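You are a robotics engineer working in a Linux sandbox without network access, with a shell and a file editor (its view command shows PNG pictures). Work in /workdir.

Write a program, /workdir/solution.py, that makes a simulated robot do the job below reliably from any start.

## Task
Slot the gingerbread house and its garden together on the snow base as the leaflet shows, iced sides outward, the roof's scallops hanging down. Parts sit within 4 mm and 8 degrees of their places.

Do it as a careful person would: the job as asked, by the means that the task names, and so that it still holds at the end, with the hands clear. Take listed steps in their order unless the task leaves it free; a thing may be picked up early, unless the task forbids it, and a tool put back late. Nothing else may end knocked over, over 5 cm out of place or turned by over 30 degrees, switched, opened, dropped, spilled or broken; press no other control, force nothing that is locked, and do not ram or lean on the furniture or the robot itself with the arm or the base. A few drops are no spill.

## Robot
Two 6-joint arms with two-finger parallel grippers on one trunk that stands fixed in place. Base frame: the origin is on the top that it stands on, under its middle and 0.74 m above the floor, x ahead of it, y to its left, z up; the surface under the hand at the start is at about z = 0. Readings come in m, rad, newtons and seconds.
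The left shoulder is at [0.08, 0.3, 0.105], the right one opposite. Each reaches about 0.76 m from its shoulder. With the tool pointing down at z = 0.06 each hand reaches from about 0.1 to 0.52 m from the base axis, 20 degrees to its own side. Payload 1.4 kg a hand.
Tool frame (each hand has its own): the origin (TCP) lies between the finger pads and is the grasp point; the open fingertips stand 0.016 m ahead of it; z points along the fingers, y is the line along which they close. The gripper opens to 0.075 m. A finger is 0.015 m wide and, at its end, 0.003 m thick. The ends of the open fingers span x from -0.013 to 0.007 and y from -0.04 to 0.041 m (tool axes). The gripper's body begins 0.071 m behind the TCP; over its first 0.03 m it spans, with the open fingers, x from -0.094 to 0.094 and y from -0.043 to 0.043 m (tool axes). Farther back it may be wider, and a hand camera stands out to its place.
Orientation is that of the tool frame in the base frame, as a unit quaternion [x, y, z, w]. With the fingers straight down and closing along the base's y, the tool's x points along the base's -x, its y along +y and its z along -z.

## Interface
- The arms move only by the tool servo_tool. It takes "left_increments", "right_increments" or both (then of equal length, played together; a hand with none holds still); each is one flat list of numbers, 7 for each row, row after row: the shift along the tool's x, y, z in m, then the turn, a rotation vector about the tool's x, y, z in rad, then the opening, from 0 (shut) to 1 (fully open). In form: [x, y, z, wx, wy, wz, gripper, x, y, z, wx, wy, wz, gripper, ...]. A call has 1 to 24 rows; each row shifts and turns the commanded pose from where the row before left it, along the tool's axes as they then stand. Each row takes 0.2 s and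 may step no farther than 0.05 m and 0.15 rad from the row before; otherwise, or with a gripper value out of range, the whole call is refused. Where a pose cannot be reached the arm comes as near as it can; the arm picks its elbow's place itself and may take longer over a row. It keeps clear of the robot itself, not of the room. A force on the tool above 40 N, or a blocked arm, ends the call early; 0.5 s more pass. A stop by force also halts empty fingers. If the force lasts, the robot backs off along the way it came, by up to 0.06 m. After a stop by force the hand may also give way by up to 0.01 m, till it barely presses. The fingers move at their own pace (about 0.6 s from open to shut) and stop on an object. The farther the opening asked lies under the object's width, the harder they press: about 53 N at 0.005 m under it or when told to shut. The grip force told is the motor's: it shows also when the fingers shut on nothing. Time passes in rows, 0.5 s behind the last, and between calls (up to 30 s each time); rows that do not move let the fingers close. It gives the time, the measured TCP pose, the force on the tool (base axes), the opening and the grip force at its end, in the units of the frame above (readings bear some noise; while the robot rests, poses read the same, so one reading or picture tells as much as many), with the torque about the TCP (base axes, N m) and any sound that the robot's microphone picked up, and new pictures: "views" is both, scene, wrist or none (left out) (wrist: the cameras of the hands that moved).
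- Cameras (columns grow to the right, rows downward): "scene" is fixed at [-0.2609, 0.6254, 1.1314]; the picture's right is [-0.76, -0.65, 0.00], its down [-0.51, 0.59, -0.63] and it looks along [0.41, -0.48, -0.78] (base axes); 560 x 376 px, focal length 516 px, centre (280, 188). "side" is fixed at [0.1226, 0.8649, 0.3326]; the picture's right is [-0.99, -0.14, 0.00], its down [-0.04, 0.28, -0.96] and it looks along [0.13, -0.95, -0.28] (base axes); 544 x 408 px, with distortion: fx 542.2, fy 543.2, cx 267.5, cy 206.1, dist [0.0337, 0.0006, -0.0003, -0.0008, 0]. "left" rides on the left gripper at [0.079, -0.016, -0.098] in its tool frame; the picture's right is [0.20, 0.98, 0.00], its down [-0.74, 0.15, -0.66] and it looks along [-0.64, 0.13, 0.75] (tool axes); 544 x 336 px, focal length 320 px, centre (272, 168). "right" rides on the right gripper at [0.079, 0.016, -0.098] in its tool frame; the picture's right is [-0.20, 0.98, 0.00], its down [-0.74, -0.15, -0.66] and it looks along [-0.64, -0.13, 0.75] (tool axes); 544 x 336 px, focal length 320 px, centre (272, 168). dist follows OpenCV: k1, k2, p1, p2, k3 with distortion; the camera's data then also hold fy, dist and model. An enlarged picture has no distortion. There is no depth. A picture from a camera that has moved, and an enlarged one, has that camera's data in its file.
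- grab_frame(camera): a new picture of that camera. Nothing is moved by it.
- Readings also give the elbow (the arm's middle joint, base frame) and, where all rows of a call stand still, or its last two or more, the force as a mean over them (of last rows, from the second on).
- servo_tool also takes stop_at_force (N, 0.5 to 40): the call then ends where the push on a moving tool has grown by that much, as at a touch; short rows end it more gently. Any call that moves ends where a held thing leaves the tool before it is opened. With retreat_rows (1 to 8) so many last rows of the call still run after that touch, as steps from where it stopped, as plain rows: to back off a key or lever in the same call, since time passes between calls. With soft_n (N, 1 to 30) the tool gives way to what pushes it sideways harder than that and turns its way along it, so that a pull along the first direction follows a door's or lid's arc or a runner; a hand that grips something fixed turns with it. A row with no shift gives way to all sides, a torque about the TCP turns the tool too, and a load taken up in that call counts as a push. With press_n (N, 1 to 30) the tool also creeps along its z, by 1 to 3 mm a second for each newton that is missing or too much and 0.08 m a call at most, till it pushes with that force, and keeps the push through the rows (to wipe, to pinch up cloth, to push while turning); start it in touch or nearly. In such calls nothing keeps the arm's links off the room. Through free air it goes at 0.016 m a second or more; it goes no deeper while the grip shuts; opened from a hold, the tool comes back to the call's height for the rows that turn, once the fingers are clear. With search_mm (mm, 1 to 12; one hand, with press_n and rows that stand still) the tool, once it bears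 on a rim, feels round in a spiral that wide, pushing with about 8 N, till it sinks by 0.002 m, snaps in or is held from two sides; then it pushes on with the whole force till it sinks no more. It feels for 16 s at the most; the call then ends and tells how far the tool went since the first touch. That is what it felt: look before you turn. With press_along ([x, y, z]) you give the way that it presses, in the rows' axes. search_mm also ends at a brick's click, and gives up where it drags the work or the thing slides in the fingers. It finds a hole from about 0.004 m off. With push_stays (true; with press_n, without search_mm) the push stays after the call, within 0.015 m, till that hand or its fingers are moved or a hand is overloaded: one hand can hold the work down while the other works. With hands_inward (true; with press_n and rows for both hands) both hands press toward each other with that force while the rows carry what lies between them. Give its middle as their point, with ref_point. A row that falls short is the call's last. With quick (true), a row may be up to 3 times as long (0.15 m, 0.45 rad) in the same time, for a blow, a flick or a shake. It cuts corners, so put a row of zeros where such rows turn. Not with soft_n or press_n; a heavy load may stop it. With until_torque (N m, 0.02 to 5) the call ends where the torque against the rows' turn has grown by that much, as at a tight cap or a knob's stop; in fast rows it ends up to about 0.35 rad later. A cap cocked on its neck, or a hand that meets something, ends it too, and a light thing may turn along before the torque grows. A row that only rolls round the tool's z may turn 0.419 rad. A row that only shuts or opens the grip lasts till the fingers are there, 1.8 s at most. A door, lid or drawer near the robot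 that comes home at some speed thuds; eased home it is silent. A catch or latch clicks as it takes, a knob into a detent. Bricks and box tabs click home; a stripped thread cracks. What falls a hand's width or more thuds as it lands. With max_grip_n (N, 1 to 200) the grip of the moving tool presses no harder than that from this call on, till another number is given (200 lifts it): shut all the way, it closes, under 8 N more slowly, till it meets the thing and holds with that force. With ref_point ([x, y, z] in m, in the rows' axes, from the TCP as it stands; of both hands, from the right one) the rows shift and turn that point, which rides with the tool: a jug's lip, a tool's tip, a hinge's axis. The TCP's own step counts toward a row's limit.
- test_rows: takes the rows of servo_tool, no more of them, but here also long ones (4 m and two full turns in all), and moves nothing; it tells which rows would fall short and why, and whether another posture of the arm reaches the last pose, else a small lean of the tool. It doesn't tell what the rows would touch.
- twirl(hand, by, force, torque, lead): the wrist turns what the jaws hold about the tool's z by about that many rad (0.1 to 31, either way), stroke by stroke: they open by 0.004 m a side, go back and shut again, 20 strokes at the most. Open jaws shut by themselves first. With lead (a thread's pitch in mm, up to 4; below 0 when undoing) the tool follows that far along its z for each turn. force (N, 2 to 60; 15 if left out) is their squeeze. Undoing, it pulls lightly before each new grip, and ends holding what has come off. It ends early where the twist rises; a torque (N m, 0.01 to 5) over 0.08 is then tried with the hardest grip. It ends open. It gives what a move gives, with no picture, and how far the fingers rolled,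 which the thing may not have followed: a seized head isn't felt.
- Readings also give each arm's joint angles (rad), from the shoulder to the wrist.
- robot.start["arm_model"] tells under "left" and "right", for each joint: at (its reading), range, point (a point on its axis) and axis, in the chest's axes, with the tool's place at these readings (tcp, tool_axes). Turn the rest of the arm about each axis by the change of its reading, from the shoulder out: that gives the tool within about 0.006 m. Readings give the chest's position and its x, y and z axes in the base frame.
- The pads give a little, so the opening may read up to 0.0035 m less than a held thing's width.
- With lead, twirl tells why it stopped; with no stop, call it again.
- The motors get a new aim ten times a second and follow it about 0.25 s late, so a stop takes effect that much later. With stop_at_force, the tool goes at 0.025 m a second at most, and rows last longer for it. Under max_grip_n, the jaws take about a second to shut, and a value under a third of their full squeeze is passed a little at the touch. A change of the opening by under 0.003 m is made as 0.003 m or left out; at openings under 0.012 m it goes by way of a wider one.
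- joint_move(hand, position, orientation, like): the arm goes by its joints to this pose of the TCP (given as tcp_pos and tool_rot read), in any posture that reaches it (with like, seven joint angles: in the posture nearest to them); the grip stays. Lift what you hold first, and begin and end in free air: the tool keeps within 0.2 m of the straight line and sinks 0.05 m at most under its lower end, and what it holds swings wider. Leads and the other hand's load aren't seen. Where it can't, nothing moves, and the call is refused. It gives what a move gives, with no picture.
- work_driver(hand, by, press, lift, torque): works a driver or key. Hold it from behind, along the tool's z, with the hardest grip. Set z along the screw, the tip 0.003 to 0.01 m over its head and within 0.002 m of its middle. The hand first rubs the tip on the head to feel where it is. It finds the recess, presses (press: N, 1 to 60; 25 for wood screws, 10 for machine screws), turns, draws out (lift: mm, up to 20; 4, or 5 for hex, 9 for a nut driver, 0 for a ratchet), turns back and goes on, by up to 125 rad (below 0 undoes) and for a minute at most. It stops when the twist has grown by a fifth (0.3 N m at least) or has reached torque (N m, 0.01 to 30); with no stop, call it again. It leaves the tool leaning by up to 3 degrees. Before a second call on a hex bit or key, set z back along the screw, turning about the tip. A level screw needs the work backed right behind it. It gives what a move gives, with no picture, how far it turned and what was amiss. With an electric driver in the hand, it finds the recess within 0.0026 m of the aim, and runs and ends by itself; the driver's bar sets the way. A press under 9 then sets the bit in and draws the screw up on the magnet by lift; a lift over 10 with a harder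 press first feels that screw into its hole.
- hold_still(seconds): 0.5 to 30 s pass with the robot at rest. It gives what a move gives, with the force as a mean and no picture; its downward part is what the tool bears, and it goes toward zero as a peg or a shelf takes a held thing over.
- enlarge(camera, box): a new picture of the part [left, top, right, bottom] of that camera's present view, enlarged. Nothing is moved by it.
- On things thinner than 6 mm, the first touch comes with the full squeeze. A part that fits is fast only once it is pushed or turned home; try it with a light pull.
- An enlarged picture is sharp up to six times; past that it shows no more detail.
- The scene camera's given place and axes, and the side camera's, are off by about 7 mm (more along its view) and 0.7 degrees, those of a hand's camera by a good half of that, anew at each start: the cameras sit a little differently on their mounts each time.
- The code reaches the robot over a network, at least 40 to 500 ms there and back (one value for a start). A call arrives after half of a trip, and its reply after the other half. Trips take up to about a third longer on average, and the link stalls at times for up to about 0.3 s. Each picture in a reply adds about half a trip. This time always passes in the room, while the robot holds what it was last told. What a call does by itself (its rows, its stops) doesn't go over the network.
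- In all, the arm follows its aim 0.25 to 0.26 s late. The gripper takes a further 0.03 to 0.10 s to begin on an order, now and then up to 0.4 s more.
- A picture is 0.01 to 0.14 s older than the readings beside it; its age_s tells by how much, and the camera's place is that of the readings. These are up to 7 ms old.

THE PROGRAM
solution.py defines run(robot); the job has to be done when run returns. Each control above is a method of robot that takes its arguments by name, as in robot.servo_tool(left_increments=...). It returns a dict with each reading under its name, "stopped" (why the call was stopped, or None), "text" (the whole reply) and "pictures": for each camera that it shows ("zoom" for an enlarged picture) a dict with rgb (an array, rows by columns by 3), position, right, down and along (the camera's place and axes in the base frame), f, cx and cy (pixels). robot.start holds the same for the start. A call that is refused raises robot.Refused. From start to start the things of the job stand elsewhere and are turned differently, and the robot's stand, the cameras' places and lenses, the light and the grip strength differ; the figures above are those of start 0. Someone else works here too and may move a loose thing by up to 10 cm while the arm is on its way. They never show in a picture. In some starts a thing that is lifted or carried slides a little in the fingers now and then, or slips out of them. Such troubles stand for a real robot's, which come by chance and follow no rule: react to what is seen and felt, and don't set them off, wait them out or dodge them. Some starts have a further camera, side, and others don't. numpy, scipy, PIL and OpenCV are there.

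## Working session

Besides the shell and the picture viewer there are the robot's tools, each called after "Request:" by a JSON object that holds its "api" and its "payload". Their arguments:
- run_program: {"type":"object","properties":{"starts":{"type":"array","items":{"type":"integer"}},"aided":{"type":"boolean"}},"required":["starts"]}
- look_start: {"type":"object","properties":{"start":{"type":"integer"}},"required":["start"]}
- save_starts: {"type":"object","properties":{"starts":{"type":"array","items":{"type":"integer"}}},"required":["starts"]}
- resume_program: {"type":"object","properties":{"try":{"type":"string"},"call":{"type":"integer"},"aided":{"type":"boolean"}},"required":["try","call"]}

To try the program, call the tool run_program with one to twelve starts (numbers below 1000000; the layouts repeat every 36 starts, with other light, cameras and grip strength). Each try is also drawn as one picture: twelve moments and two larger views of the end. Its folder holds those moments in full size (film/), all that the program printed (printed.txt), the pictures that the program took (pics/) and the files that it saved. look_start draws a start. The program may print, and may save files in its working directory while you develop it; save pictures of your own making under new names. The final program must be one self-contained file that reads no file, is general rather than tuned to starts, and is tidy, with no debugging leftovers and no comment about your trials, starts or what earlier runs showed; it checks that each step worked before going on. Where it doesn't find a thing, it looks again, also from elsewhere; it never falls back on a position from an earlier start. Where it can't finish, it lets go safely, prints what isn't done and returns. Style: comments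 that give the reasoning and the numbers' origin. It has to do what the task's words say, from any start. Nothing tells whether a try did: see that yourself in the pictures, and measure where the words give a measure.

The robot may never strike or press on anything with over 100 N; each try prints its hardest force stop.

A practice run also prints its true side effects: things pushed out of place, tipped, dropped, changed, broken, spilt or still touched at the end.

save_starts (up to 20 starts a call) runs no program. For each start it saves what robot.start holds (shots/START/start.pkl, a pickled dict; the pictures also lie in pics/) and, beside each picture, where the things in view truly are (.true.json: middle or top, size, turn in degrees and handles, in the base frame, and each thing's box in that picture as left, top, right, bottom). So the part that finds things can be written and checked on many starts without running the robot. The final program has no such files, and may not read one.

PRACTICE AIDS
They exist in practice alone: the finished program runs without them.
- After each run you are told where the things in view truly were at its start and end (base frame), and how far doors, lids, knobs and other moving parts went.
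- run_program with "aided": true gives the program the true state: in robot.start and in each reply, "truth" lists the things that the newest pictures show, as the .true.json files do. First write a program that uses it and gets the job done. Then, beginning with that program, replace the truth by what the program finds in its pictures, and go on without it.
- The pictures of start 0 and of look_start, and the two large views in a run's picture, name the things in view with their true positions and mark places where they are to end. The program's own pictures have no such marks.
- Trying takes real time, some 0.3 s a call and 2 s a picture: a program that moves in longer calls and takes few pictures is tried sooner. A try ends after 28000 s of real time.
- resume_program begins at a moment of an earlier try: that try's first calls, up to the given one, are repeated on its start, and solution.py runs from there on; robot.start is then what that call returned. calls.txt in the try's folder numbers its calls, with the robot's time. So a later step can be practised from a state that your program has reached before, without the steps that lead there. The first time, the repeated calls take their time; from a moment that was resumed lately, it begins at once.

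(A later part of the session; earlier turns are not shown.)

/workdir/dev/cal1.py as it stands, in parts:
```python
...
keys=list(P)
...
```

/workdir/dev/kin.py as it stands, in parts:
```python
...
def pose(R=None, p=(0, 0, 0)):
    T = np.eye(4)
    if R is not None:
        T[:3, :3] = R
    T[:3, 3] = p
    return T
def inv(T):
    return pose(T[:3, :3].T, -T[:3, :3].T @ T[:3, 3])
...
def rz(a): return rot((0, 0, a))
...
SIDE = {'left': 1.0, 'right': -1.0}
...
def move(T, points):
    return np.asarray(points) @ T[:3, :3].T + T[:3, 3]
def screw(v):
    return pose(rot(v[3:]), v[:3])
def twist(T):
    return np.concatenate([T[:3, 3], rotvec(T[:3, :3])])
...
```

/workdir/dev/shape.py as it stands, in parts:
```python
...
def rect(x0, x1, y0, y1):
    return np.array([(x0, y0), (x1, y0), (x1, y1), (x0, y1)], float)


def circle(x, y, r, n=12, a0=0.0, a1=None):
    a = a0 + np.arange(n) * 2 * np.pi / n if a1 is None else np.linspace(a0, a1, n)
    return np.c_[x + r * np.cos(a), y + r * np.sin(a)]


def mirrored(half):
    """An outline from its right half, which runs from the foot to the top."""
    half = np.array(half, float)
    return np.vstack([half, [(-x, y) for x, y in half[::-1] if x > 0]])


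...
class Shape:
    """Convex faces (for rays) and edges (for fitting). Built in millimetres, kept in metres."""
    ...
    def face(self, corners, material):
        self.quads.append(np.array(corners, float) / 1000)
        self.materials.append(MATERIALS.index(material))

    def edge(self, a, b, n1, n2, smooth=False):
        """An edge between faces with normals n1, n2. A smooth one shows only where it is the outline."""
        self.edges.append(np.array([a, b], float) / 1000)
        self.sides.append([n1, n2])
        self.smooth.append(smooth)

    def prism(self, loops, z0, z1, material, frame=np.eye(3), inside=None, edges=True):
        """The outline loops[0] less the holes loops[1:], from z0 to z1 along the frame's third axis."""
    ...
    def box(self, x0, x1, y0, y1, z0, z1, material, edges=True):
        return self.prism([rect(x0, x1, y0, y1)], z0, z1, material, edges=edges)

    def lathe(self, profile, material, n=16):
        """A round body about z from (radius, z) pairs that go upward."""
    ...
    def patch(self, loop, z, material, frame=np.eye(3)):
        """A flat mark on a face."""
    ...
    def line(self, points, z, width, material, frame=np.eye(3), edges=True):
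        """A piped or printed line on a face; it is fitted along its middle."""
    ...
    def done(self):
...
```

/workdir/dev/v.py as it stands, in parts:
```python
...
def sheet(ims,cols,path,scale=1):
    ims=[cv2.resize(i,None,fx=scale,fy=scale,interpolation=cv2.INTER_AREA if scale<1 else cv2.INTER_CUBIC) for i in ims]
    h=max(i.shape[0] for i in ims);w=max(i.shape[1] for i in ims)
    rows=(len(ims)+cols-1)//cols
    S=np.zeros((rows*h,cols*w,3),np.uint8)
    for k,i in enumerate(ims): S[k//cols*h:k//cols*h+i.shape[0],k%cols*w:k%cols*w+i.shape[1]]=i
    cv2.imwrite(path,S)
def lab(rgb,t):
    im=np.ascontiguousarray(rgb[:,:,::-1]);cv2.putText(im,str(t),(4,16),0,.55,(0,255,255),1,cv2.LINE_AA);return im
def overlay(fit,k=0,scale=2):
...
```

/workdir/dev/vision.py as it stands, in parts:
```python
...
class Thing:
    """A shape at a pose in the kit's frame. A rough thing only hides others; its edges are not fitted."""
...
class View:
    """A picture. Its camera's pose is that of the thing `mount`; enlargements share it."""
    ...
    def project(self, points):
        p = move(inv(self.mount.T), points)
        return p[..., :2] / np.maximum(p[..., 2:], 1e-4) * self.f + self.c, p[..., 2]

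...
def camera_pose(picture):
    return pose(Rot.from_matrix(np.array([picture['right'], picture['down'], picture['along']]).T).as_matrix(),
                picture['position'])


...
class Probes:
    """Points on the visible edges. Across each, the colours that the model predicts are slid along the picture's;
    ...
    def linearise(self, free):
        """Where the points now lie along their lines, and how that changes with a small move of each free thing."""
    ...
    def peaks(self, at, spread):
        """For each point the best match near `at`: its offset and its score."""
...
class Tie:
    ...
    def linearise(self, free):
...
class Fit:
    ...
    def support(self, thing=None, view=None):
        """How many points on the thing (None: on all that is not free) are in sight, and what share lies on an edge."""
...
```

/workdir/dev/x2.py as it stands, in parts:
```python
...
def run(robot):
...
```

View /workdir/start0/pics/000_scene.png

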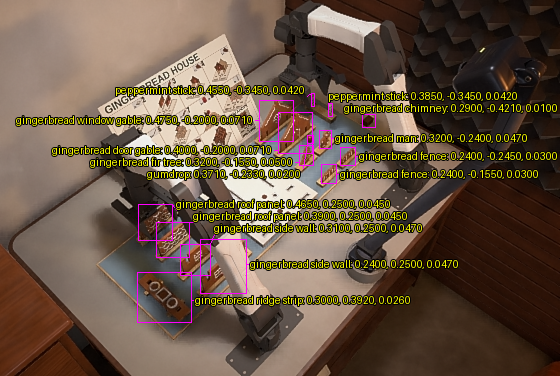

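```bash
cd /workdir; ls shots/0 shots/0/pics; python3 - <<'E'
import json
d=json.load(open('shots/0/pics/000_scene.true.json'))
for t in (d if isinstance(d,list) else d.get('things',d)): print(t)
E
head -30 runs/009_start11/calls.txt | cut -c1-200; cat runs/009_start11/printed.txt | tail -30 | cut -c1-250
```

```text
shots/0:
pics
start.pkl

shots/0/pics:
000_left.json
000_left.png
000_left.true.json
000_right.json
000_right.png
000_right.true.json
000_scene.json
000_scene.png
000_scene.true.json
000_side.json
000_side.png
000_side.true.json
{'name': 'gingerbread side wall', 'centre': [0.24, 0.25, 0.047], 'size': [0.14, 0.007, 0.07], 'yaw': -90.0, 'tilt': 0, 'foot_top_z': [0.012, 0.082], 'box': [200, 239, 246, 293]}
{'name': 'gingerbread side wall', 'centre': [0.31, 0.25, 0.047], 'size': [0.14, 0.007, 0.07], 'yaw': -90.0, 'tilt': 0, 'foot_top_z': [0.012, 0.082], 'box': [180, 244, 210, 275]}
{'name': 'gingerbread door gable', 'centre': [0.4, -0.2, 0.071], 'size': [0.148, 0.007, 0.118], 'yaw': -90.0, 'tilt': 0, 'foot_top_z': [0.012, 0.13], 'box': [278, 112, 312, 153]}
{'name': 'gingerbread window gable', 'centre': [0.475, -0.2, 0.071], 'size': [0.148, 0.007, 0.118], 'yaw': -90.0, 'tilt': 0, 'foot_top_z': [0.012, 0.13], 'box': [259, 100, 293, 141]}
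{'name': 'gingerbread roof panel', 'centre': [0.39, 0.25, 0.045], 'size': [0.15, 0.007, 0.066], 'yaw': -90.0, 'tilt': 0, 'foot_top_z': [0.012, 0.078], 'box': [156, 222, 189, 257]}
{'name': 'gingerbread roof panel', 'centre': [0.465, 0.25, 0.045], 'size': [0.15, 0.007, 0.066], 'yaw': -90.0, 'tilt': 0, 'foot_top_z': [0.012, 0.078], 'box': [138, 204, 172, 240]}
{'name': 'gingerbread ridge strip', 'centre': [0.3, 0.392, 0.026], 'size': [0.036, 0.15, 0.014], 'yaw': -90.0, 'tilt': 0, 'foot_top_z': [0.019, 0.033], 'box': [137, 272, 191, 322]}
{'name': 'gingerbread chimney', 'centre': [0.29, -0.421, 0.01], 'size': [0.02, 0.02, 0.036], 'yaw': -2.0, 'tilt': 90, 'foot_top_z': [0.0, 0.02], 'box': [362, 114, 375, 127]}
{'name': 'gumdrop', 'centre': [0.371, -0.233, 0.02], 'size': [0.018, 0.018, 0.021], 'yaw': -55.0, 'tilt': 0, 'foot_top_z': [0.009, 0.03], 'box': [307, 135, 313, 143]}
{'name': 'peppermint stick', 'centre': [0.385, -0.345, 0.042], 'size': [0.01, 0.01, 0.06], 'yaw': -90.0, 'tilt': 0, 'foot_top_z': [0.012, 0.072], 'box': [328, 103, 332, 116]}
{'name': 'gingerbread fence', 'centre': [0.24, -0.155, 0.03], 'size': [0.06, 0.007, 0.036], 'yaw': -90.0, 'tilt': 0, 'foot_top_z': [0.012, 0.048], 'box': [321, 164, 336, 183]}
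{'name': 'gumdrop', 'centre': [0.486, -0.354, 0.02], 'size': [0.018, 0.018, 0.021], 'yaw': -74.0, 'tilt': 0, 'foot_top_z': [0.009, 0.03]}
{'name': 'peppermint stick', 'centre': [0.455, -0.345, 0.042], 'size': [0.01, 0.01, 0.06], 'yaw': -90.0, 'tilt': 0, 'foot_top_z': [0.012, 0.072], 'box': [311, 93, 314, 106]}
{'name': 'gingerbread fence', 'centre': [0.24, -0.245, 0.03], 'size': [0.06, 0.007, 0.036], 'yaw': -90.0, 'tilt': 0, 'foot_top_z': [0.012, 0.048], 'box': [340, 147, 355, 165]}
{'name': 'gingerbread fir tree', 'centre': [0.32, -0.155, 0.05], 'size': [0.054, 0.007, 0.076], 'yaw': -90.0, 'tilt': 0, 'foot_top_z': [0.012, 0.088], 'box': [299, 145, 313, 165]}
{'name': 'gingerbread man', 'centre': [0.32, -0.24, 0.047], 'size': [0.05, 0.007, 0.069], 'yaw': -90.0, 'tilt': 0, 'foot_top_z': [0.012, 0.081], 'box': [319, 130, 331, 148]}
1 1.8 s servo_tool
2 3.7 s servo_tool
3 6.5 s servo_tool
4 9.1 s servo_tool
5 14.5 s servo_tool
6 19.9 s servo_tool
7 20.9 s servo_tool
8 21.8 s servo_tool
9 22.6 s servo_tool
10 22.7 s enlarge
11 22.9 s enlarge
12 24.1 s servo_tool
13 24.9 s servo_tool
14 25.8 s servo_tool
15 26.8 s servo_tool
16 27.6 s servo_tool
17 28.5 s servo_tool
18 28.7 s enlarge
19 33.2 s servo_tool
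20 34.0 s servo_tool
21 34.9 s servo_tool
22 35.0 s enlarge
23 35.2 s enlarge
24 36.4 s servo_tool
25 37.2 s servo_tool
26 38.1 s servo_tool
27 39.2 s servo_tool
28 40.0 s servo_tool
29 40.8 s servo_tool
30 41.0 s enlarge
left 1.8 err mm [ -6.9  -3.9 -11.5] deg [-0.9745  1.3994  0.0948] dq [  3.     -15.8355  54.6031 -13.7615 -11.7963  14.    ] F [1.5, -0.4, 2.9] None
right 3.7 err mm [-4.5  3.3 -4.3] deg [ 1.0044  1.9831 -0.2055] dq [  2.      10.1645  -3.3969  26.2385 -11.7963  14.    ] F [2.1, -0.1, 3.1] None
no alongy2 [ 0.597   0.1962  2.4986 -1.124   0.5149 -2.3556]
left 284.8 err mm [-5.4 -2.9 -9.5] deg [ 0.142   1.0298 -1.8863] dq [ 11.5213 -11.7424  40.9007 -12.5965 -13.903  -15.8515] F [1.5, -1.5, 2.5] None
right 500.5 err mm [1.6 5.1 0.8] deg [ 1.9769  0.8996 -0.8771] dq [ -2.4787  13.2576  -9.0993  -0.5965 -24.903   31.1485] F [1.1, 2.1, 2.3] None
```

View /workdir/runs/009_start11/film.png

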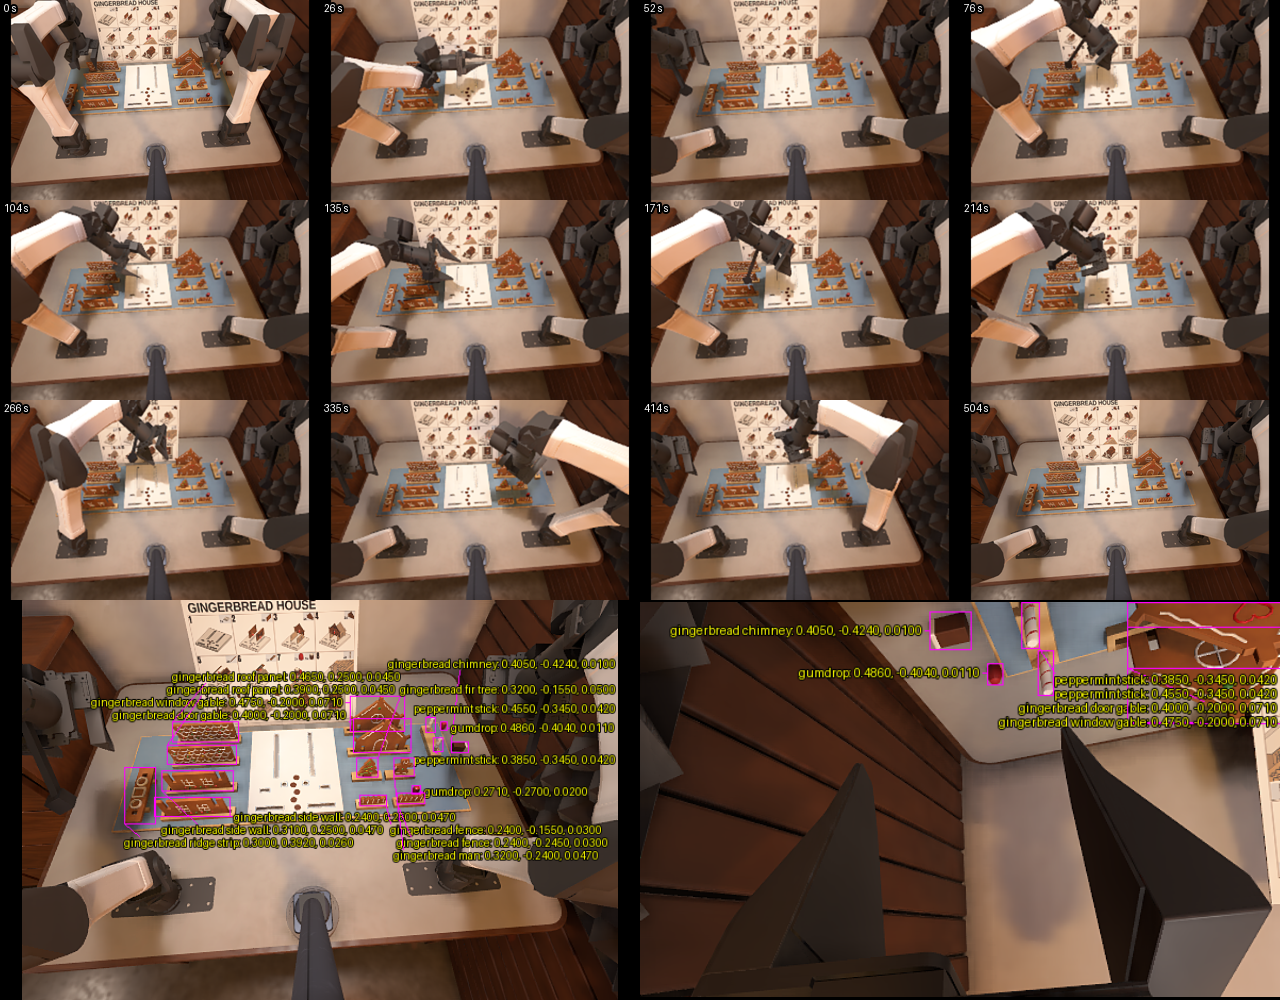

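```bash
cd /workdir/dev; cat > t.py <<'E'
from vision import *
from v import *
log=pickle.load(open('../runs/009_start11/log.pkl','rb'))
print([(i,l[0],l[1]) for i,l in enumerate(log)][:16], len(log))
ims=[]
for l in log:
    if l[0].startswith('along') and l[1]=='left':
        g=(l[2]['rgb']/255.)**0.6*255
        ims.append(lab(g.astype(np.uint8),l[0]+' %.4f'%l[3]['left_opening']))
sheet(ims,3,'/tmp/a.png',1.15)
E
python3 t.py
```

```text
[(0, 'alongx1', 'left'), (1, 'alongx1', 'scene'), (2, 'alongxw', 'scene'), (3, 'alongx0.3', 'left'), (4, 'alongx0', 'left'), (5, 'alongx0', 'scene'), (6, 'alongy1', 'left'), (7, 'alongy1', 'scene'), (8, 'alongyw', 'scene'), (9, 'alongy0.3', 'left'), (10, 'alongy0', 'left'), (11, 'alongy0', 'scene'), (12, 'pose', 'left'), (13, 'pose', 'left'), (14, 'pose', 'left'), (15, 'pose', 'left')] 112
```

View /tmp/a.png

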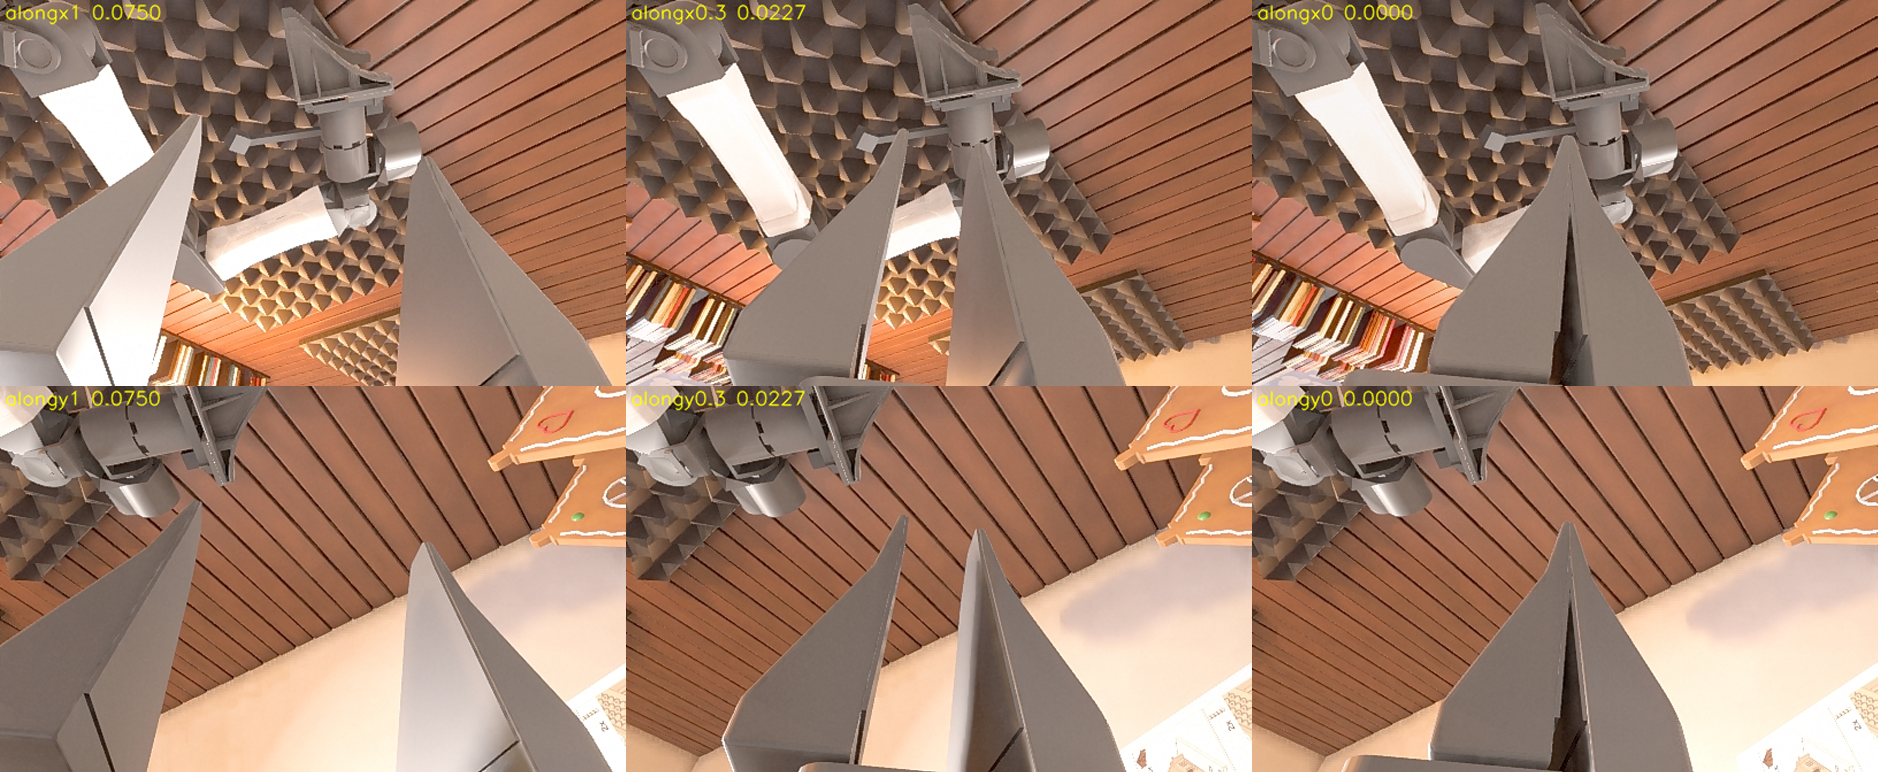

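```bash
cd /workdir/dev; cat cal1.py; cat > model.py <<'E'
from vision import *
#--
# ---------------------------------------------------------------------------------------------------------------
# The kit. Sizes are in mm, measured in enlarged pictures. The kit's frame has z = 0 on the table, x toward the
# leaflet and y to the left. A flat part's frame has its origin in the middle of its foot, z up, the icing toward -x.
# ---------------------------------------------------------------------------------------------------------------
FRONT = np.array([[0, 0, -1.0], [-1, 0, 0], [0, 1, 0]])  # (right, up, out of the iced side) in a part's frame
HOUSE_X, HOUSE_Y, SNOW_Z, SLOT_Z, MAT_Z, RACK_Z = 395, 25, 27, 17, 9, 12
SLOPE, LUG, SHOULDER = 114.8, 62.1, 106.3  # a gable's slope is |u| + v = SLOPE, from the lug up to the shoulder


def at(x, y, z, yaw=0.0):
    return pose(rz(np.radians(yaw)), np.array([x, y, z]) / 1000)


def plate(outline, *piping, colour='icing'):
    shape = Shape().prism([outline], -3.5, 3.5, 'ginger', FRONT)
    for points in piping:
        shape.line(np.array(points, float), 3.9, 2.0, colour, FRONT)
    return shape.done()


def gable(*piping):
    half = [(40.7, 0), (40.7, 32), (49.3, 32), (49.3, 0), (65, 0), (65, 45.3), (73.6, 54), (68.6, 59), (LUG, SLOPE - LUG),
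            (SLOPE - SHOULDER, SHOULDER), (5, SHOULDER), (5, 115.5), (2.5, 118)]
    wave = np.array([(9, 101), (14, 93.5), (20, 90), (25, 82.5), (30.5, 79.5), (35.5, 72), (41, 69), (46.5, 60.5), (52, 57.5)])
    return plate(mirrored(half), wave, wave * (-1, 1), *piping)


def ridge_strip():
    shape = Shape().prism([rect(-75, 75, -18, 18)] + [rect(x - 4.5, x + 4.5, -5.8, 5.8) for x in (-52, 52)], 0, 8, 'ginger')
    for x in (-31, 31):
        shape.prism([circle(x, 0, 12.3, 16), circle(x, 0, 9.7, 16)], 8, 14, 'icing')
    return shape.prism([rect(-13.5, 13.5, -13.5, 13.5), rect(-10.7, 10.7, -10.7, 10.7)], 8, 14, 'icing').done()


def snow_base():
    slots = [(x, HOUSE_Y + side * y, a, b) for side in (-1, 1)
             for x, y, a, b in ((HOUSE_X, 45, 70.8, 4.25), (288, 72, 4.25, 10.8), (238, 60, 4.25, 30.8), (302, 26, 5.75, 5.75))]
    holes = [circle(x, y, a) if a == b else rect(x - a, x + a, y - b, y + b) for x, y, a, b in slots]
    shape = Shape().prism([rect(220, 480, -85, 135)] + holes, MAT_Z, SNOW_Z, 'snow', inside='hollow')
    for x, y, a, b in slots:
        shape.face(np.c_[rect(x - a, x + a, y - b, y + b), np.full(4, SLOT_Z)], 'hollow')
        rim = rect(x - a - 2.5, x + a + 2.5, y - b - 2.5, y + b + 2.5)
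        shape.line(np.vstack([rim, rim[:1]]), SNOW_Z + 0.1, 1.5, 'rim')
    for k in range(5):
        shape.patch(circle(236 + 21 * k, HOUSE_Y - 4 * (-1) ** k, 8, 16), SNOW_Z + 0.1, 'dot')
    return shape.done()


# Racks: middle, half length, half length of the slot.
RACKS = ([(x, 250, 84, 76.7) for x in (240, 310, 390, 465)] + [(x, -200, 84, 76.7) for x in (400, 475)]
         + [(320, y, 38, 11.8) for y in (-155, -240)] + [(240, y, 38, 31.7) for y in (-155, -245)])


def board():
    shape = Shape().box(210, 490, -395, 445, 0, 8, 'wood').box(214, 486, -391, 441, 8, MAT_Z, 'mat')
    for x, y, length, slot in RACKS:
        hole = rect(x - 4.3, x + 4.3, y - slot, y + slot)
        shape.prism([rect(x - 12, x + 12, y - length, y + length), hole], MAT_Z, 21, 'wood')
        shape.face(np.c_[hole, np.full(4, RACK_Z)], 'wood')
    shape.prism([rect(367, 473, -359, -331)] + [circle(x, -345, 5.75) for x in (385, 455)], MAT_Z, 27, 'wood')
    for x in (260, 340):
        shape.box(x - 5, x + 5, 367, 417, MAT_Z, 19, 'wood')
    return shape.done()


SHAPES = dict(
    wall=plate(mirrored([(70, 0), (70, 70), (58.3, 70), (56.3, 68), (56.3, 40), (47.7, 40), (47.7, 68), (45.7, 70)]),
               *[[(u + d, 26), (u + d, 50)] for u in (-22, 22) for d in (-11, 0, 11)],
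               *[[(u - 11, v), (u + 11, v)] for u in (-22, 22) for v in (26, 38, 50)]),
    door=gable(np.vstack([[(16, 2)], circle(0, 36.4, 16, 9, 0, np.pi), [(-16, 2)]])),
    window=gable(circle(0, 50.5, 16, 17, 0, 2 * np.pi), [(-16, 50.5), (16, 50.5)], [(0, 34.5), (0, 66.5)]),
    roof=plate(rect(-75, 75, 0, 66), *[circle(u, 63.2 - 13.5 * row, 9.2, 5, np.pi, 2 * np.pi) for row in range(4)
                                       for u in np.arange(-54 - 9 * (row % 2), 64, 18)]),
    tree=plate(mirrored([(10, 0), (10, 17), (27, 17), (12, 37), (21, 37), (7, 55), (13.5, 55), (0, 76)]),
               [(0, 69), (-7, 58), (7, 49), (-14, 40), (12, 30), (-19, 20)], colour='green'),
    man=plate(mirrored([(10, 0), (10, 12), (16, 13), (18, 19), (11, 31), (11, 37), (22, 36), (25, 41), (22, 46), (5.5, 49),
                        *circle(0, 59, 10, 6, -0.9, np.pi / 2).round(2)]), [(-19, 36), (-19, 44)], [(19, 36), (19, 44)]),
    fence=plate(mirrored([(30, 0), (30, 30), (24, 36), (18, 30), (12, 36), (6, 30), (0, 36)]),
                *[[(u, 14), (u, 32)] for u in range(-24, 25, 12)]),
    ridge=ridge_strip(),
    stick=Shape().lathe([(5, 0), (5, 56), (3, 60)], 'icing').done(),
    gumdrop=Shape().lathe([(9, 0), (9, 12), (7, 18), (3.5, 21)], 'red').done(),
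    chimney=Shape().box(-10, 10, -10, 10, 0, 33, 'cocoa').box(-10, 10, -10, 10, 33, 36, 'icing').done(),
    base=snow_base(), board=board())

RACKED = [('wall', at(240, 250, RACK_Z)), ('wall', at(310, 250, RACK_Z)), ('roof', at(390, 250, RACK_Z)),
          ('roof', at(465, 250, RACK_Z)), ('door', at(400, -200, RACK_Z)), ('window', at(475, -200, RACK_Z)),
          ('tree', at(320, -155, RACK_Z)), ('man', at(320, -240, RACK_Z)), ('fence', at(240, -155, RACK_Z)),
          ('fence', at(240, -245, RACK_Z)), ('ridge', at(300, 392, 19)), ('stick', at(385, -345, RACK_Z)),
          ('stick', at(455, -345, RACK_Z))]


def camera_mount(hand):
    """The hand camera's pose in the tool's frame, from the robot's data sheet."""
    s = SIDE[hand]
    axes = np.array([(0.2 * s, 0.98, 0), (-0.74, 0.15 * s, -0.66), (-0.64, 0.13 * s, 0.75)]).T
    return pose(Rot.from_matrix(axes).as_matrix(), (0.079, -0.016 * s, -0.098))
E
cat > t.py <<'E'
from model import *
from v import *
np.set_printoptions(precision=4,suppress=True,linewidth=200)
st=pickle.load(open('../shots/11/start.pkl','rb'))
print(st.keys())
for h in SIDE:
    T=pose(Rot.from_quat(st[h+'_tool_rot']).as_matrix(),st[h+'_tcp_pos'])
    p=st['pictures'][h];print({k:v for k,v in p.items() if k!='rgb'})
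    print(twist(inv(camera_mount(h))@inv(T)@camera_pose(p)))
for s in (0,1,2,3,4,5):
  st=pickle.load(open(f'../shots/{s}/start.pkl','rb'))
  for h in SIDE:
    T=pose(Rot.from_quat(st[h+'_tool_rot']).as_matrix(),st[h+'_tcp_pos'])
    p=st['pictures'][h]
    print(s,h,twist(inv(camera_mount(h))@inv(T)@camera_pose(p)),p['f'],p['cx'],p['cy'],p['rgb'].shape,p.get('dist'))
  for c in('scene','side'):
    p=st['pictures'][c];print('   ',c,p['f'],p.get('fy'),p['cx'],p['cy'],p['rgb'].shape,p.get('dist'),p['position'])
E
python3 t.py
```

```text
from cal0 import *
from model0 import *
import json,os
if os.path.exists('P.json'): P.update(json.load(open('P.json')))
things=build(P)
o=loadfixed(things)
groups=[(vs[1:],vs[0].mount) for k,(vs,f) in o.items()]
log=pickle.load(open('../runs/006_start11/log.pkl','rb'))
fits=[]
for tag in['base1','base2','wall','wall2','roof','ridge','ridge2','ride','door','win','tree','fence','stick','lside']:
    ps=[l[2] for l in log if l[0]==tag]
    cam=Thing('cam',None,camera_pose(ps[0]));T0=cam.T.copy();vs=[View(p,cam) for p in ps]
    tie=[Tie(cam,None,T0,[.007,.007,.007,.04,.04,.04])]
    f=Fit([(vs[0],things)],[cam],tie).run(40)
    f=Fit([(v,things) for v in vs[1:]],[cam],tie).run(5);fits.append(f)
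    print(tag,twist(inv(T0)@cam.T)*[1e3,1e3,1e3,57,57,57],f.support())
    if f.support()[1]>.3: groups.append((vs[1:],cam))
sheet([overlay(f,0,1) for f in fits[:12]],3,'/tmp/c.png')
keys=list(P)
for it in range(4):
    things=build(P);alt=[build({**P,k:P[k]+.01}) for k in keys]
    n=len(keys);H=np.eye(n+6*len(groups))*1e-6;H[:n,:n]=np.eye(n)/3**2;g=np.zeros(len(H))
    for gi,(vs,cam) in enumerate(groups):
        for v in vs:
            p=Probes(v,things,8,1,(),1500)
            if not len(p.px): continue
            at,Jc=p.linearise([cam]);J=np.zeros((len(at),len(H)));J[:,n+6*gi:n+6*gi+6]=Jc
            for k in np.unique(p.owner):
                m=p.owner==k;E=things[k].shape.edges;a=E[:,0];d=E[:,1]-a
                s=np.clip(np.einsum('nek,ek->ne',p.local[m][:,None]-a,d)/(d*d).sum(1),0,1)
                e=np.linalg.norm(p.local[m][:,None]-a-s[...,None]*d,axis=2).argmin(1);s=s[np.arange(len(e)),e]
                for j in range(n):
                    E2=alt[j][k].shape.edges
                    if np.array_equal(E2,E): continue
                    q=E2[e,0]+s[:,None]*(E2[e,1]-E2[e,0])
                    J[m,j]=np.einsum('ij,ij->i',p.normal[m],v.project(move(things[k].T,q))[0]-p.px[m])/.01
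            sp=[3,2,1.5,1][it]
            found,score=p.peaks(at,sp);w=score**6/(1+((found-at)/sp)**2)**2
            H+=J.T@(J*w[:,None]);g+=J.T@(w*(found-at))
    C=np.linalg.inv(H);d=C@g*1.3
    for j,k in enumerate(keys): P[k]+=d[j]
    for gi,(vs,cam) in enumerate(groups): cam.T=cam.T@screw(d[n+6*gi:n+6*gi+6])
print(' '.join(f'{k}={P[k]:.2f}'+(f'(±{np.sqrt(C[j,j]):.1f})' if C[j,j]>.15**2 else '') for j,k in enumerate(keys)))
json.dump(P,open('P.json','w'))
dict_keys(['stopped', 'text', 't', 'left_tcp_pos', 'left_tool_rot', 'left_wrist_force', 'left_wrist_torque', 'left_opening', 'left_finger_force', 'left_joint angles', 'left_elbow', 'right_tcp_pos', 'right_tool_rot', 'right_wrist_force', 'right_wrist_torque', 'right_opening', 'right_finger_force', 'right_joint angles', 'right_elbow', 'chest position', 'chest axes', 'head pan, tilt', 'pictures', 'arm_model'])
{'position': array([0.3193, 0.2784, 0.2157]), 'right': array([-0.2069,  0.9783, -0.0097]), 'down': array([0.738 , 0.1626, 0.655 ]), 'along': array([ 0.6423,  0.1284, -0.7556]), 'f': 320.5, 'cx': 272.0, 'cy': 168.0, 'age_s': 0.043}
[-0.0008  0.0004  0.0009  0.0012  0.0024 -0.0028]
{'position': array([ 0.3202, -0.2783,  0.2238]), 'right': array([0.2084, 0.978 , 0.0087]), 'down': array([ 0.7432, -0.1642,  0.6485]), 'along': array([ 0.6357, -0.1288, -0.7612]), 'f': 320.5, 'cx': 272.0, 'cy': 168.0, 'age_s': 0.029}
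[ 0.0004 -0.0001  0.      0.0018 -0.0016  0.0028]
0 left [ 0.0001 -0.0007  0.0003  0.0019  0.0015 -0.0039] 320.5 272.0 168.0 (336, 544, 3) None
0 right [-0.0004  0.0007  0.0009  0.0018 -0.0017  0.001 ] 320.5 272.0 168.0 (336, 544, 3) None
    scene 516.5 None 280.0 188.0 (376, 560, 3) None [-0.2609  0.6254  1.1314]
    side 542.2 543.2 267.5 206.1 (408, 544, 3) [ 0.0337  0.0006 -0.0003 -0.0008  0.    ] [0.1226 0.8649 0.3326]
1 left [ 0.0004  0.0001  0.0009 -0.0007  0.0016 -0.005 ] 320.5 272.0 168.0 (336, 544, 3) None
1 right [-0.0002 -0.0005  0.003  -0.0002 -0.0013  0.0011] 320.5 272.0 168.0 (336, 544, 3) None
    scene 408.1 None 280.0 188.0 (376, 560, 3) None [-0.1218  0.6122  0.7502]
    side 547.3 548.3 267.5 206.1 (408, 544, 3) [ 0.0337  0.0006 -0.0003 -0.0008  0.    ] [-0.1279  0.196   1.3609]
2 left [ 0.0002 -0.0003  0.0006  0.0004  0.0016 -0.0035] 320.5 272.0 168.0 (336, 544, 3) None
2 right [-0.0007  0.0001  0.0003  0.0007 -0.0006  0.0025] 320.5 272.0 168.0 (336, 544, 3) None
    scene 516.5 None 280.0 188.0 (376, 560, 3) None [-0.1956  0.7864  0.9533]
    side 518.5 519.4 267.5 206.1 (408, 544, 3) [ 0.0337  0.0006 -0.0003 -0.0008  0.    ] [0.2381 0.7476 0.4569]
3 left [ 0.0002 -0.0008  0.0003  0.0012 -0.     -0.003 ] 320.5 272.0 168.0 (336, 544, 3) None
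3 right [-0.0001  0.0008  0.0002  0.0012 -0.0021  0.0017] 320.5 272.0 168.0 (336, 544, 3) None
    scene 286.3 None 280.0 188.0 (376, 560, 3) None [-0.0817  0.0097  0.6305]
    side 536.1 537.1 267.5 206.1 (408, 544, 3) [ 0.0337  0.0006 -0.0003 -0.0008  0.    ] [0.1619 0.9172 0.3551]
4 left [-0.0004 -0.0009  0.0002  0.0009  0.0019 -0.0027] 320.5 272.0 168.0 (336, 544, 3) None
4 right [ 0.0006  0.0008  0.0006  0.0006 -0.0014  0.0009] 320.5 272.0 168.0 (336, 544, 3) None
    scene 441.6 None 280.0 188.0 (376, 560, 3) None [-0.1684  0.6584  0.659 ]
    side 528.3 529.2 267.5 206.1 (408, 544, 3) [ 0.0337  0.0006 -0.0003 -0.0008  0.    ] [ 0.0487 -0.06    1.0549]
5 left [ 0.0004  0.0004  0.0011 -0.0005  0.0011 -0.0031] 320.5 272.0 168.0 (336, 544, 3) None
5 right [-0.     -0.0001  0.0001 -0.0001 -0.0021  0.0037] 320.5 272.0 168.0 (336, 544, 3) None
    scene 516.5 None 280.0 188.0 (376, 560, 3) None [-0.3088  0.8245  1.5159]
    side 547.3 548.3 267.5 206.1 (408, 544, 3) [ 0.0337  0.0006 -0.0003 -0.0008  0.    ] [0.2934 0.9048 0.3611]
```

```bash
cd /workdir/dev; cat > cal2.py <<'E'
from model import *
from v import *
import json,os
np.set_printoptions(precision=2,suppress=True,linewidth=200)
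Z=[16,14,6,-4,-16,-30,-45,-60]
# per level: xh, xl, yi, yo
F=np.array([[6,-4,0,1.5],[7,-6,0,3],[7.3,-13,0,4],[7.6,-22,0,6],[8,-32,0.4,10],[8.6,-46,1,15],[9.3,-64,1.6,21],[10,-90,2,27]],float)
F0=F.copy()
def finger(F,s):
    sh=Shape()
    rings=[np.array([(xh,s*yi,z),(xh,s*yo,z),(xl,s*(yi+min(3,yo-yi)),z),(xl,s*yi,z)])[::int(s)] for (xh,xl,yi,yo),z in zip(F[::-1],Z[::-1])]
    normals=[np.tile((0.,0,-1),(4,1))]
    for low,high in zip(rings,rings[1:]):
        out=np.cross(np.roll(low+high,-1,0)-low-high,high-low);normals.append(out/np.linalg.norm(out,axis=1)[:,None])
    normals.append(-normals[0])
    for k,ring in enumerate(rings):
        for i in range(4):
            j=(i+1)%4
            if k:
                sh.edge(ring[i],ring[j],normals[k][i],normals[k+1][i],True)
                sh.face([rings[k-1][i],rings[k-1][j],ring[j],ring[j]],'finger');sh.face([rings[k-1][i],ring[j],ring[i],ring[i]],'finger')
                sh.edge(rings[k-1][j],ring[j],normals[k][i],normals[k][j],True)
    sh.face(rings[-1],'finger');sh.face(rings[0][::-1],'finger')
    return sh.done()
def things(F,op): return [Thing('f',finger(F,s),pose(None,(0,s*op/2,0))) for s in(1,-1)]
groups=[]
for s in [0,1,3,4,5,6,7,8,10,12,13,14,15,16,17,18,19,36,37,38,45]:
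    st=pickle.load(open(f'../shots/{s}/start.pkl','rb'))
    for h in SIDE:
        cam=Thing('cam',None,camera_mount(h));groups.append((cam,h,[(View(st['pictures'][h],cam),st[h+'_opening'])]))
log=pickle.load(open('../runs/009_start11/log.pkl','rb'))
for h in SIDE:
    cam=Thing('cam',None,camera_mount(h));ls=[l for l in log if l[1]==h];groups.append((cam,h,[(View(l[2],cam),l[3][h+'_opening']) for l in ls[:18]]))
SP=[.003,.003,.003,.005,.005,.005]
for it in range(7):
    fits=[]
    for cam,h,vs in groups:
        f=Fit([(v,things(F,op)) for v,op in vs],[cam],[Tie(cam,None,camera_mount(h),SP)]).run(20 if it<2 else 5);fits.append(f)
    n=F.size;H=np.eye(n+6*len(groups))*1e-6;H[:n,:n]=np.eye(n)/2**2;g=np.zeros(len(H));g[:n]=(F0-F).ravel()/2**2
    alt=[things(F+.01*np.eye(n)[j].reshape(F.shape),0) for j in range(n)]
    for gi,(cam,h,vs) in enumerate(groups):
        r,P=Tie(cam,None,camera_mount(h),SP).linearise([cam]);sl=slice(n+6*gi,n+6*gi+6);H[sl,sl]+=P.T@P;g[sl]-=P.T@r
        for v,op in vs:
            th=things(F,op);p=Probes(v,th,10,1,th,1500)
            at,Jc=p.linearise([cam]);J=np.zeros((len(at),len(H)));J[:,sl]=Jc
            for k in np.unique(p.owner):
                m=p.owner==k;E=th[k].shape.edges;a=E[:,0];d=E[:,1]-a
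                s=np.clip(np.einsum('nek,ek->ne',p.local[m][:,None]-a,d)/(d*d).sum(1),0,1)
                e=np.linalg.norm(p.local[m][:,None]-a-s[...,None]*d,axis=2).argmin(1);s=s[np.arange(len(e)),e]
                for j in range(n):
                    E2=alt[j][k].shape.edges;q=E2[e,0]+s[:,None]*(E2[e,1]-E2[e,0])
                    J[m,j]=np.einsum('ij,ij->i',p.normal[m],v.project(move(th[k].T,q))[0]-p.px[m])/.01
            sp=[5,4,3,2,1.5,1,1][it]
            found,score=p.peaks(at,sp);w=score**6/(1+((found-at)/sp)**2)**2*.2
            H+=J.T@(J*w[:,None]);g+=J.T@(w*(found-at))
    C=np.linalg.inv(H);d=C@g
    F+=d[:n].reshape(F.shape)
    for gi,(cam,h,vs) in enumerate(groups): cam.T=cam.T@screw(d[n+6*gi:n+6*gi+6])
    print(it,np.mean([f.support()[1] for f in fits]))
print(np.c_[Z,F,np.sqrt(np.diag(C)[:n]).reshape(F.shape)])
E=np.array([twist(inv(camera_mount(h))@cam.T)*1e3 for cam,h,vs in groups]);print(E.mean(0),E.std(0));print(E[-2:])
sheet([overlay(f,0,1) for f in fits[:5]]+[overlay(fits[-2],k,1) for k in(3,4,5)]+[overlay(fits[-1],3,1)],3,'/tmp/a.png')
E
time python3 cal2.py
```

```text
0 0.33783777964480727
1 0.6772840095762245
2 0.6895452989614562
3 0.6796385290547123
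4 0.6841133418390511
5 0.6914358741556645
6 0.6868219025008293
[[ 16.     5.26  -3.74   0.4    1.87   0.44   1.46   0.21   1.84]
 [ 14.     6.56  -3.85  -0.45   2.33   0.48   0.71   0.14   0.27]
 [  6.     6.85 -11.88  -0.37   3.7    0.54   0.95   0.22   0.37]
 [ -4.     6.38 -21.03  -0.01   5.64   0.48   0.77   0.19   0.33]
 [-16.     6.86 -32.11   0.82   8.16   0.45   0.7    0.18   0.34]
 [-30.     6.57 -45.02   1.76  14.52   0.44   0.74   0.18   0.36]
 [-45.     6.35 -61.41   3.17  21.1    0.48   1.37   0.25   0.39]
 [-60.     5.   -89.99   2.35  28.05   0.89   2.     0.42   0.78]]
[ 0.23 -0.42  0.02  0.31  0.22 -0.07] [2.36 2.2  4.59 1.26 1.37 2.59]
[[-0.15  1.47 12.14  2.52  1.27 -5.24]
 [-0.63  1.85 -4.72  0.01  0.72  1.93]]
real	0m39.660s
user	0m47.720s
sys	0m1.324s
```

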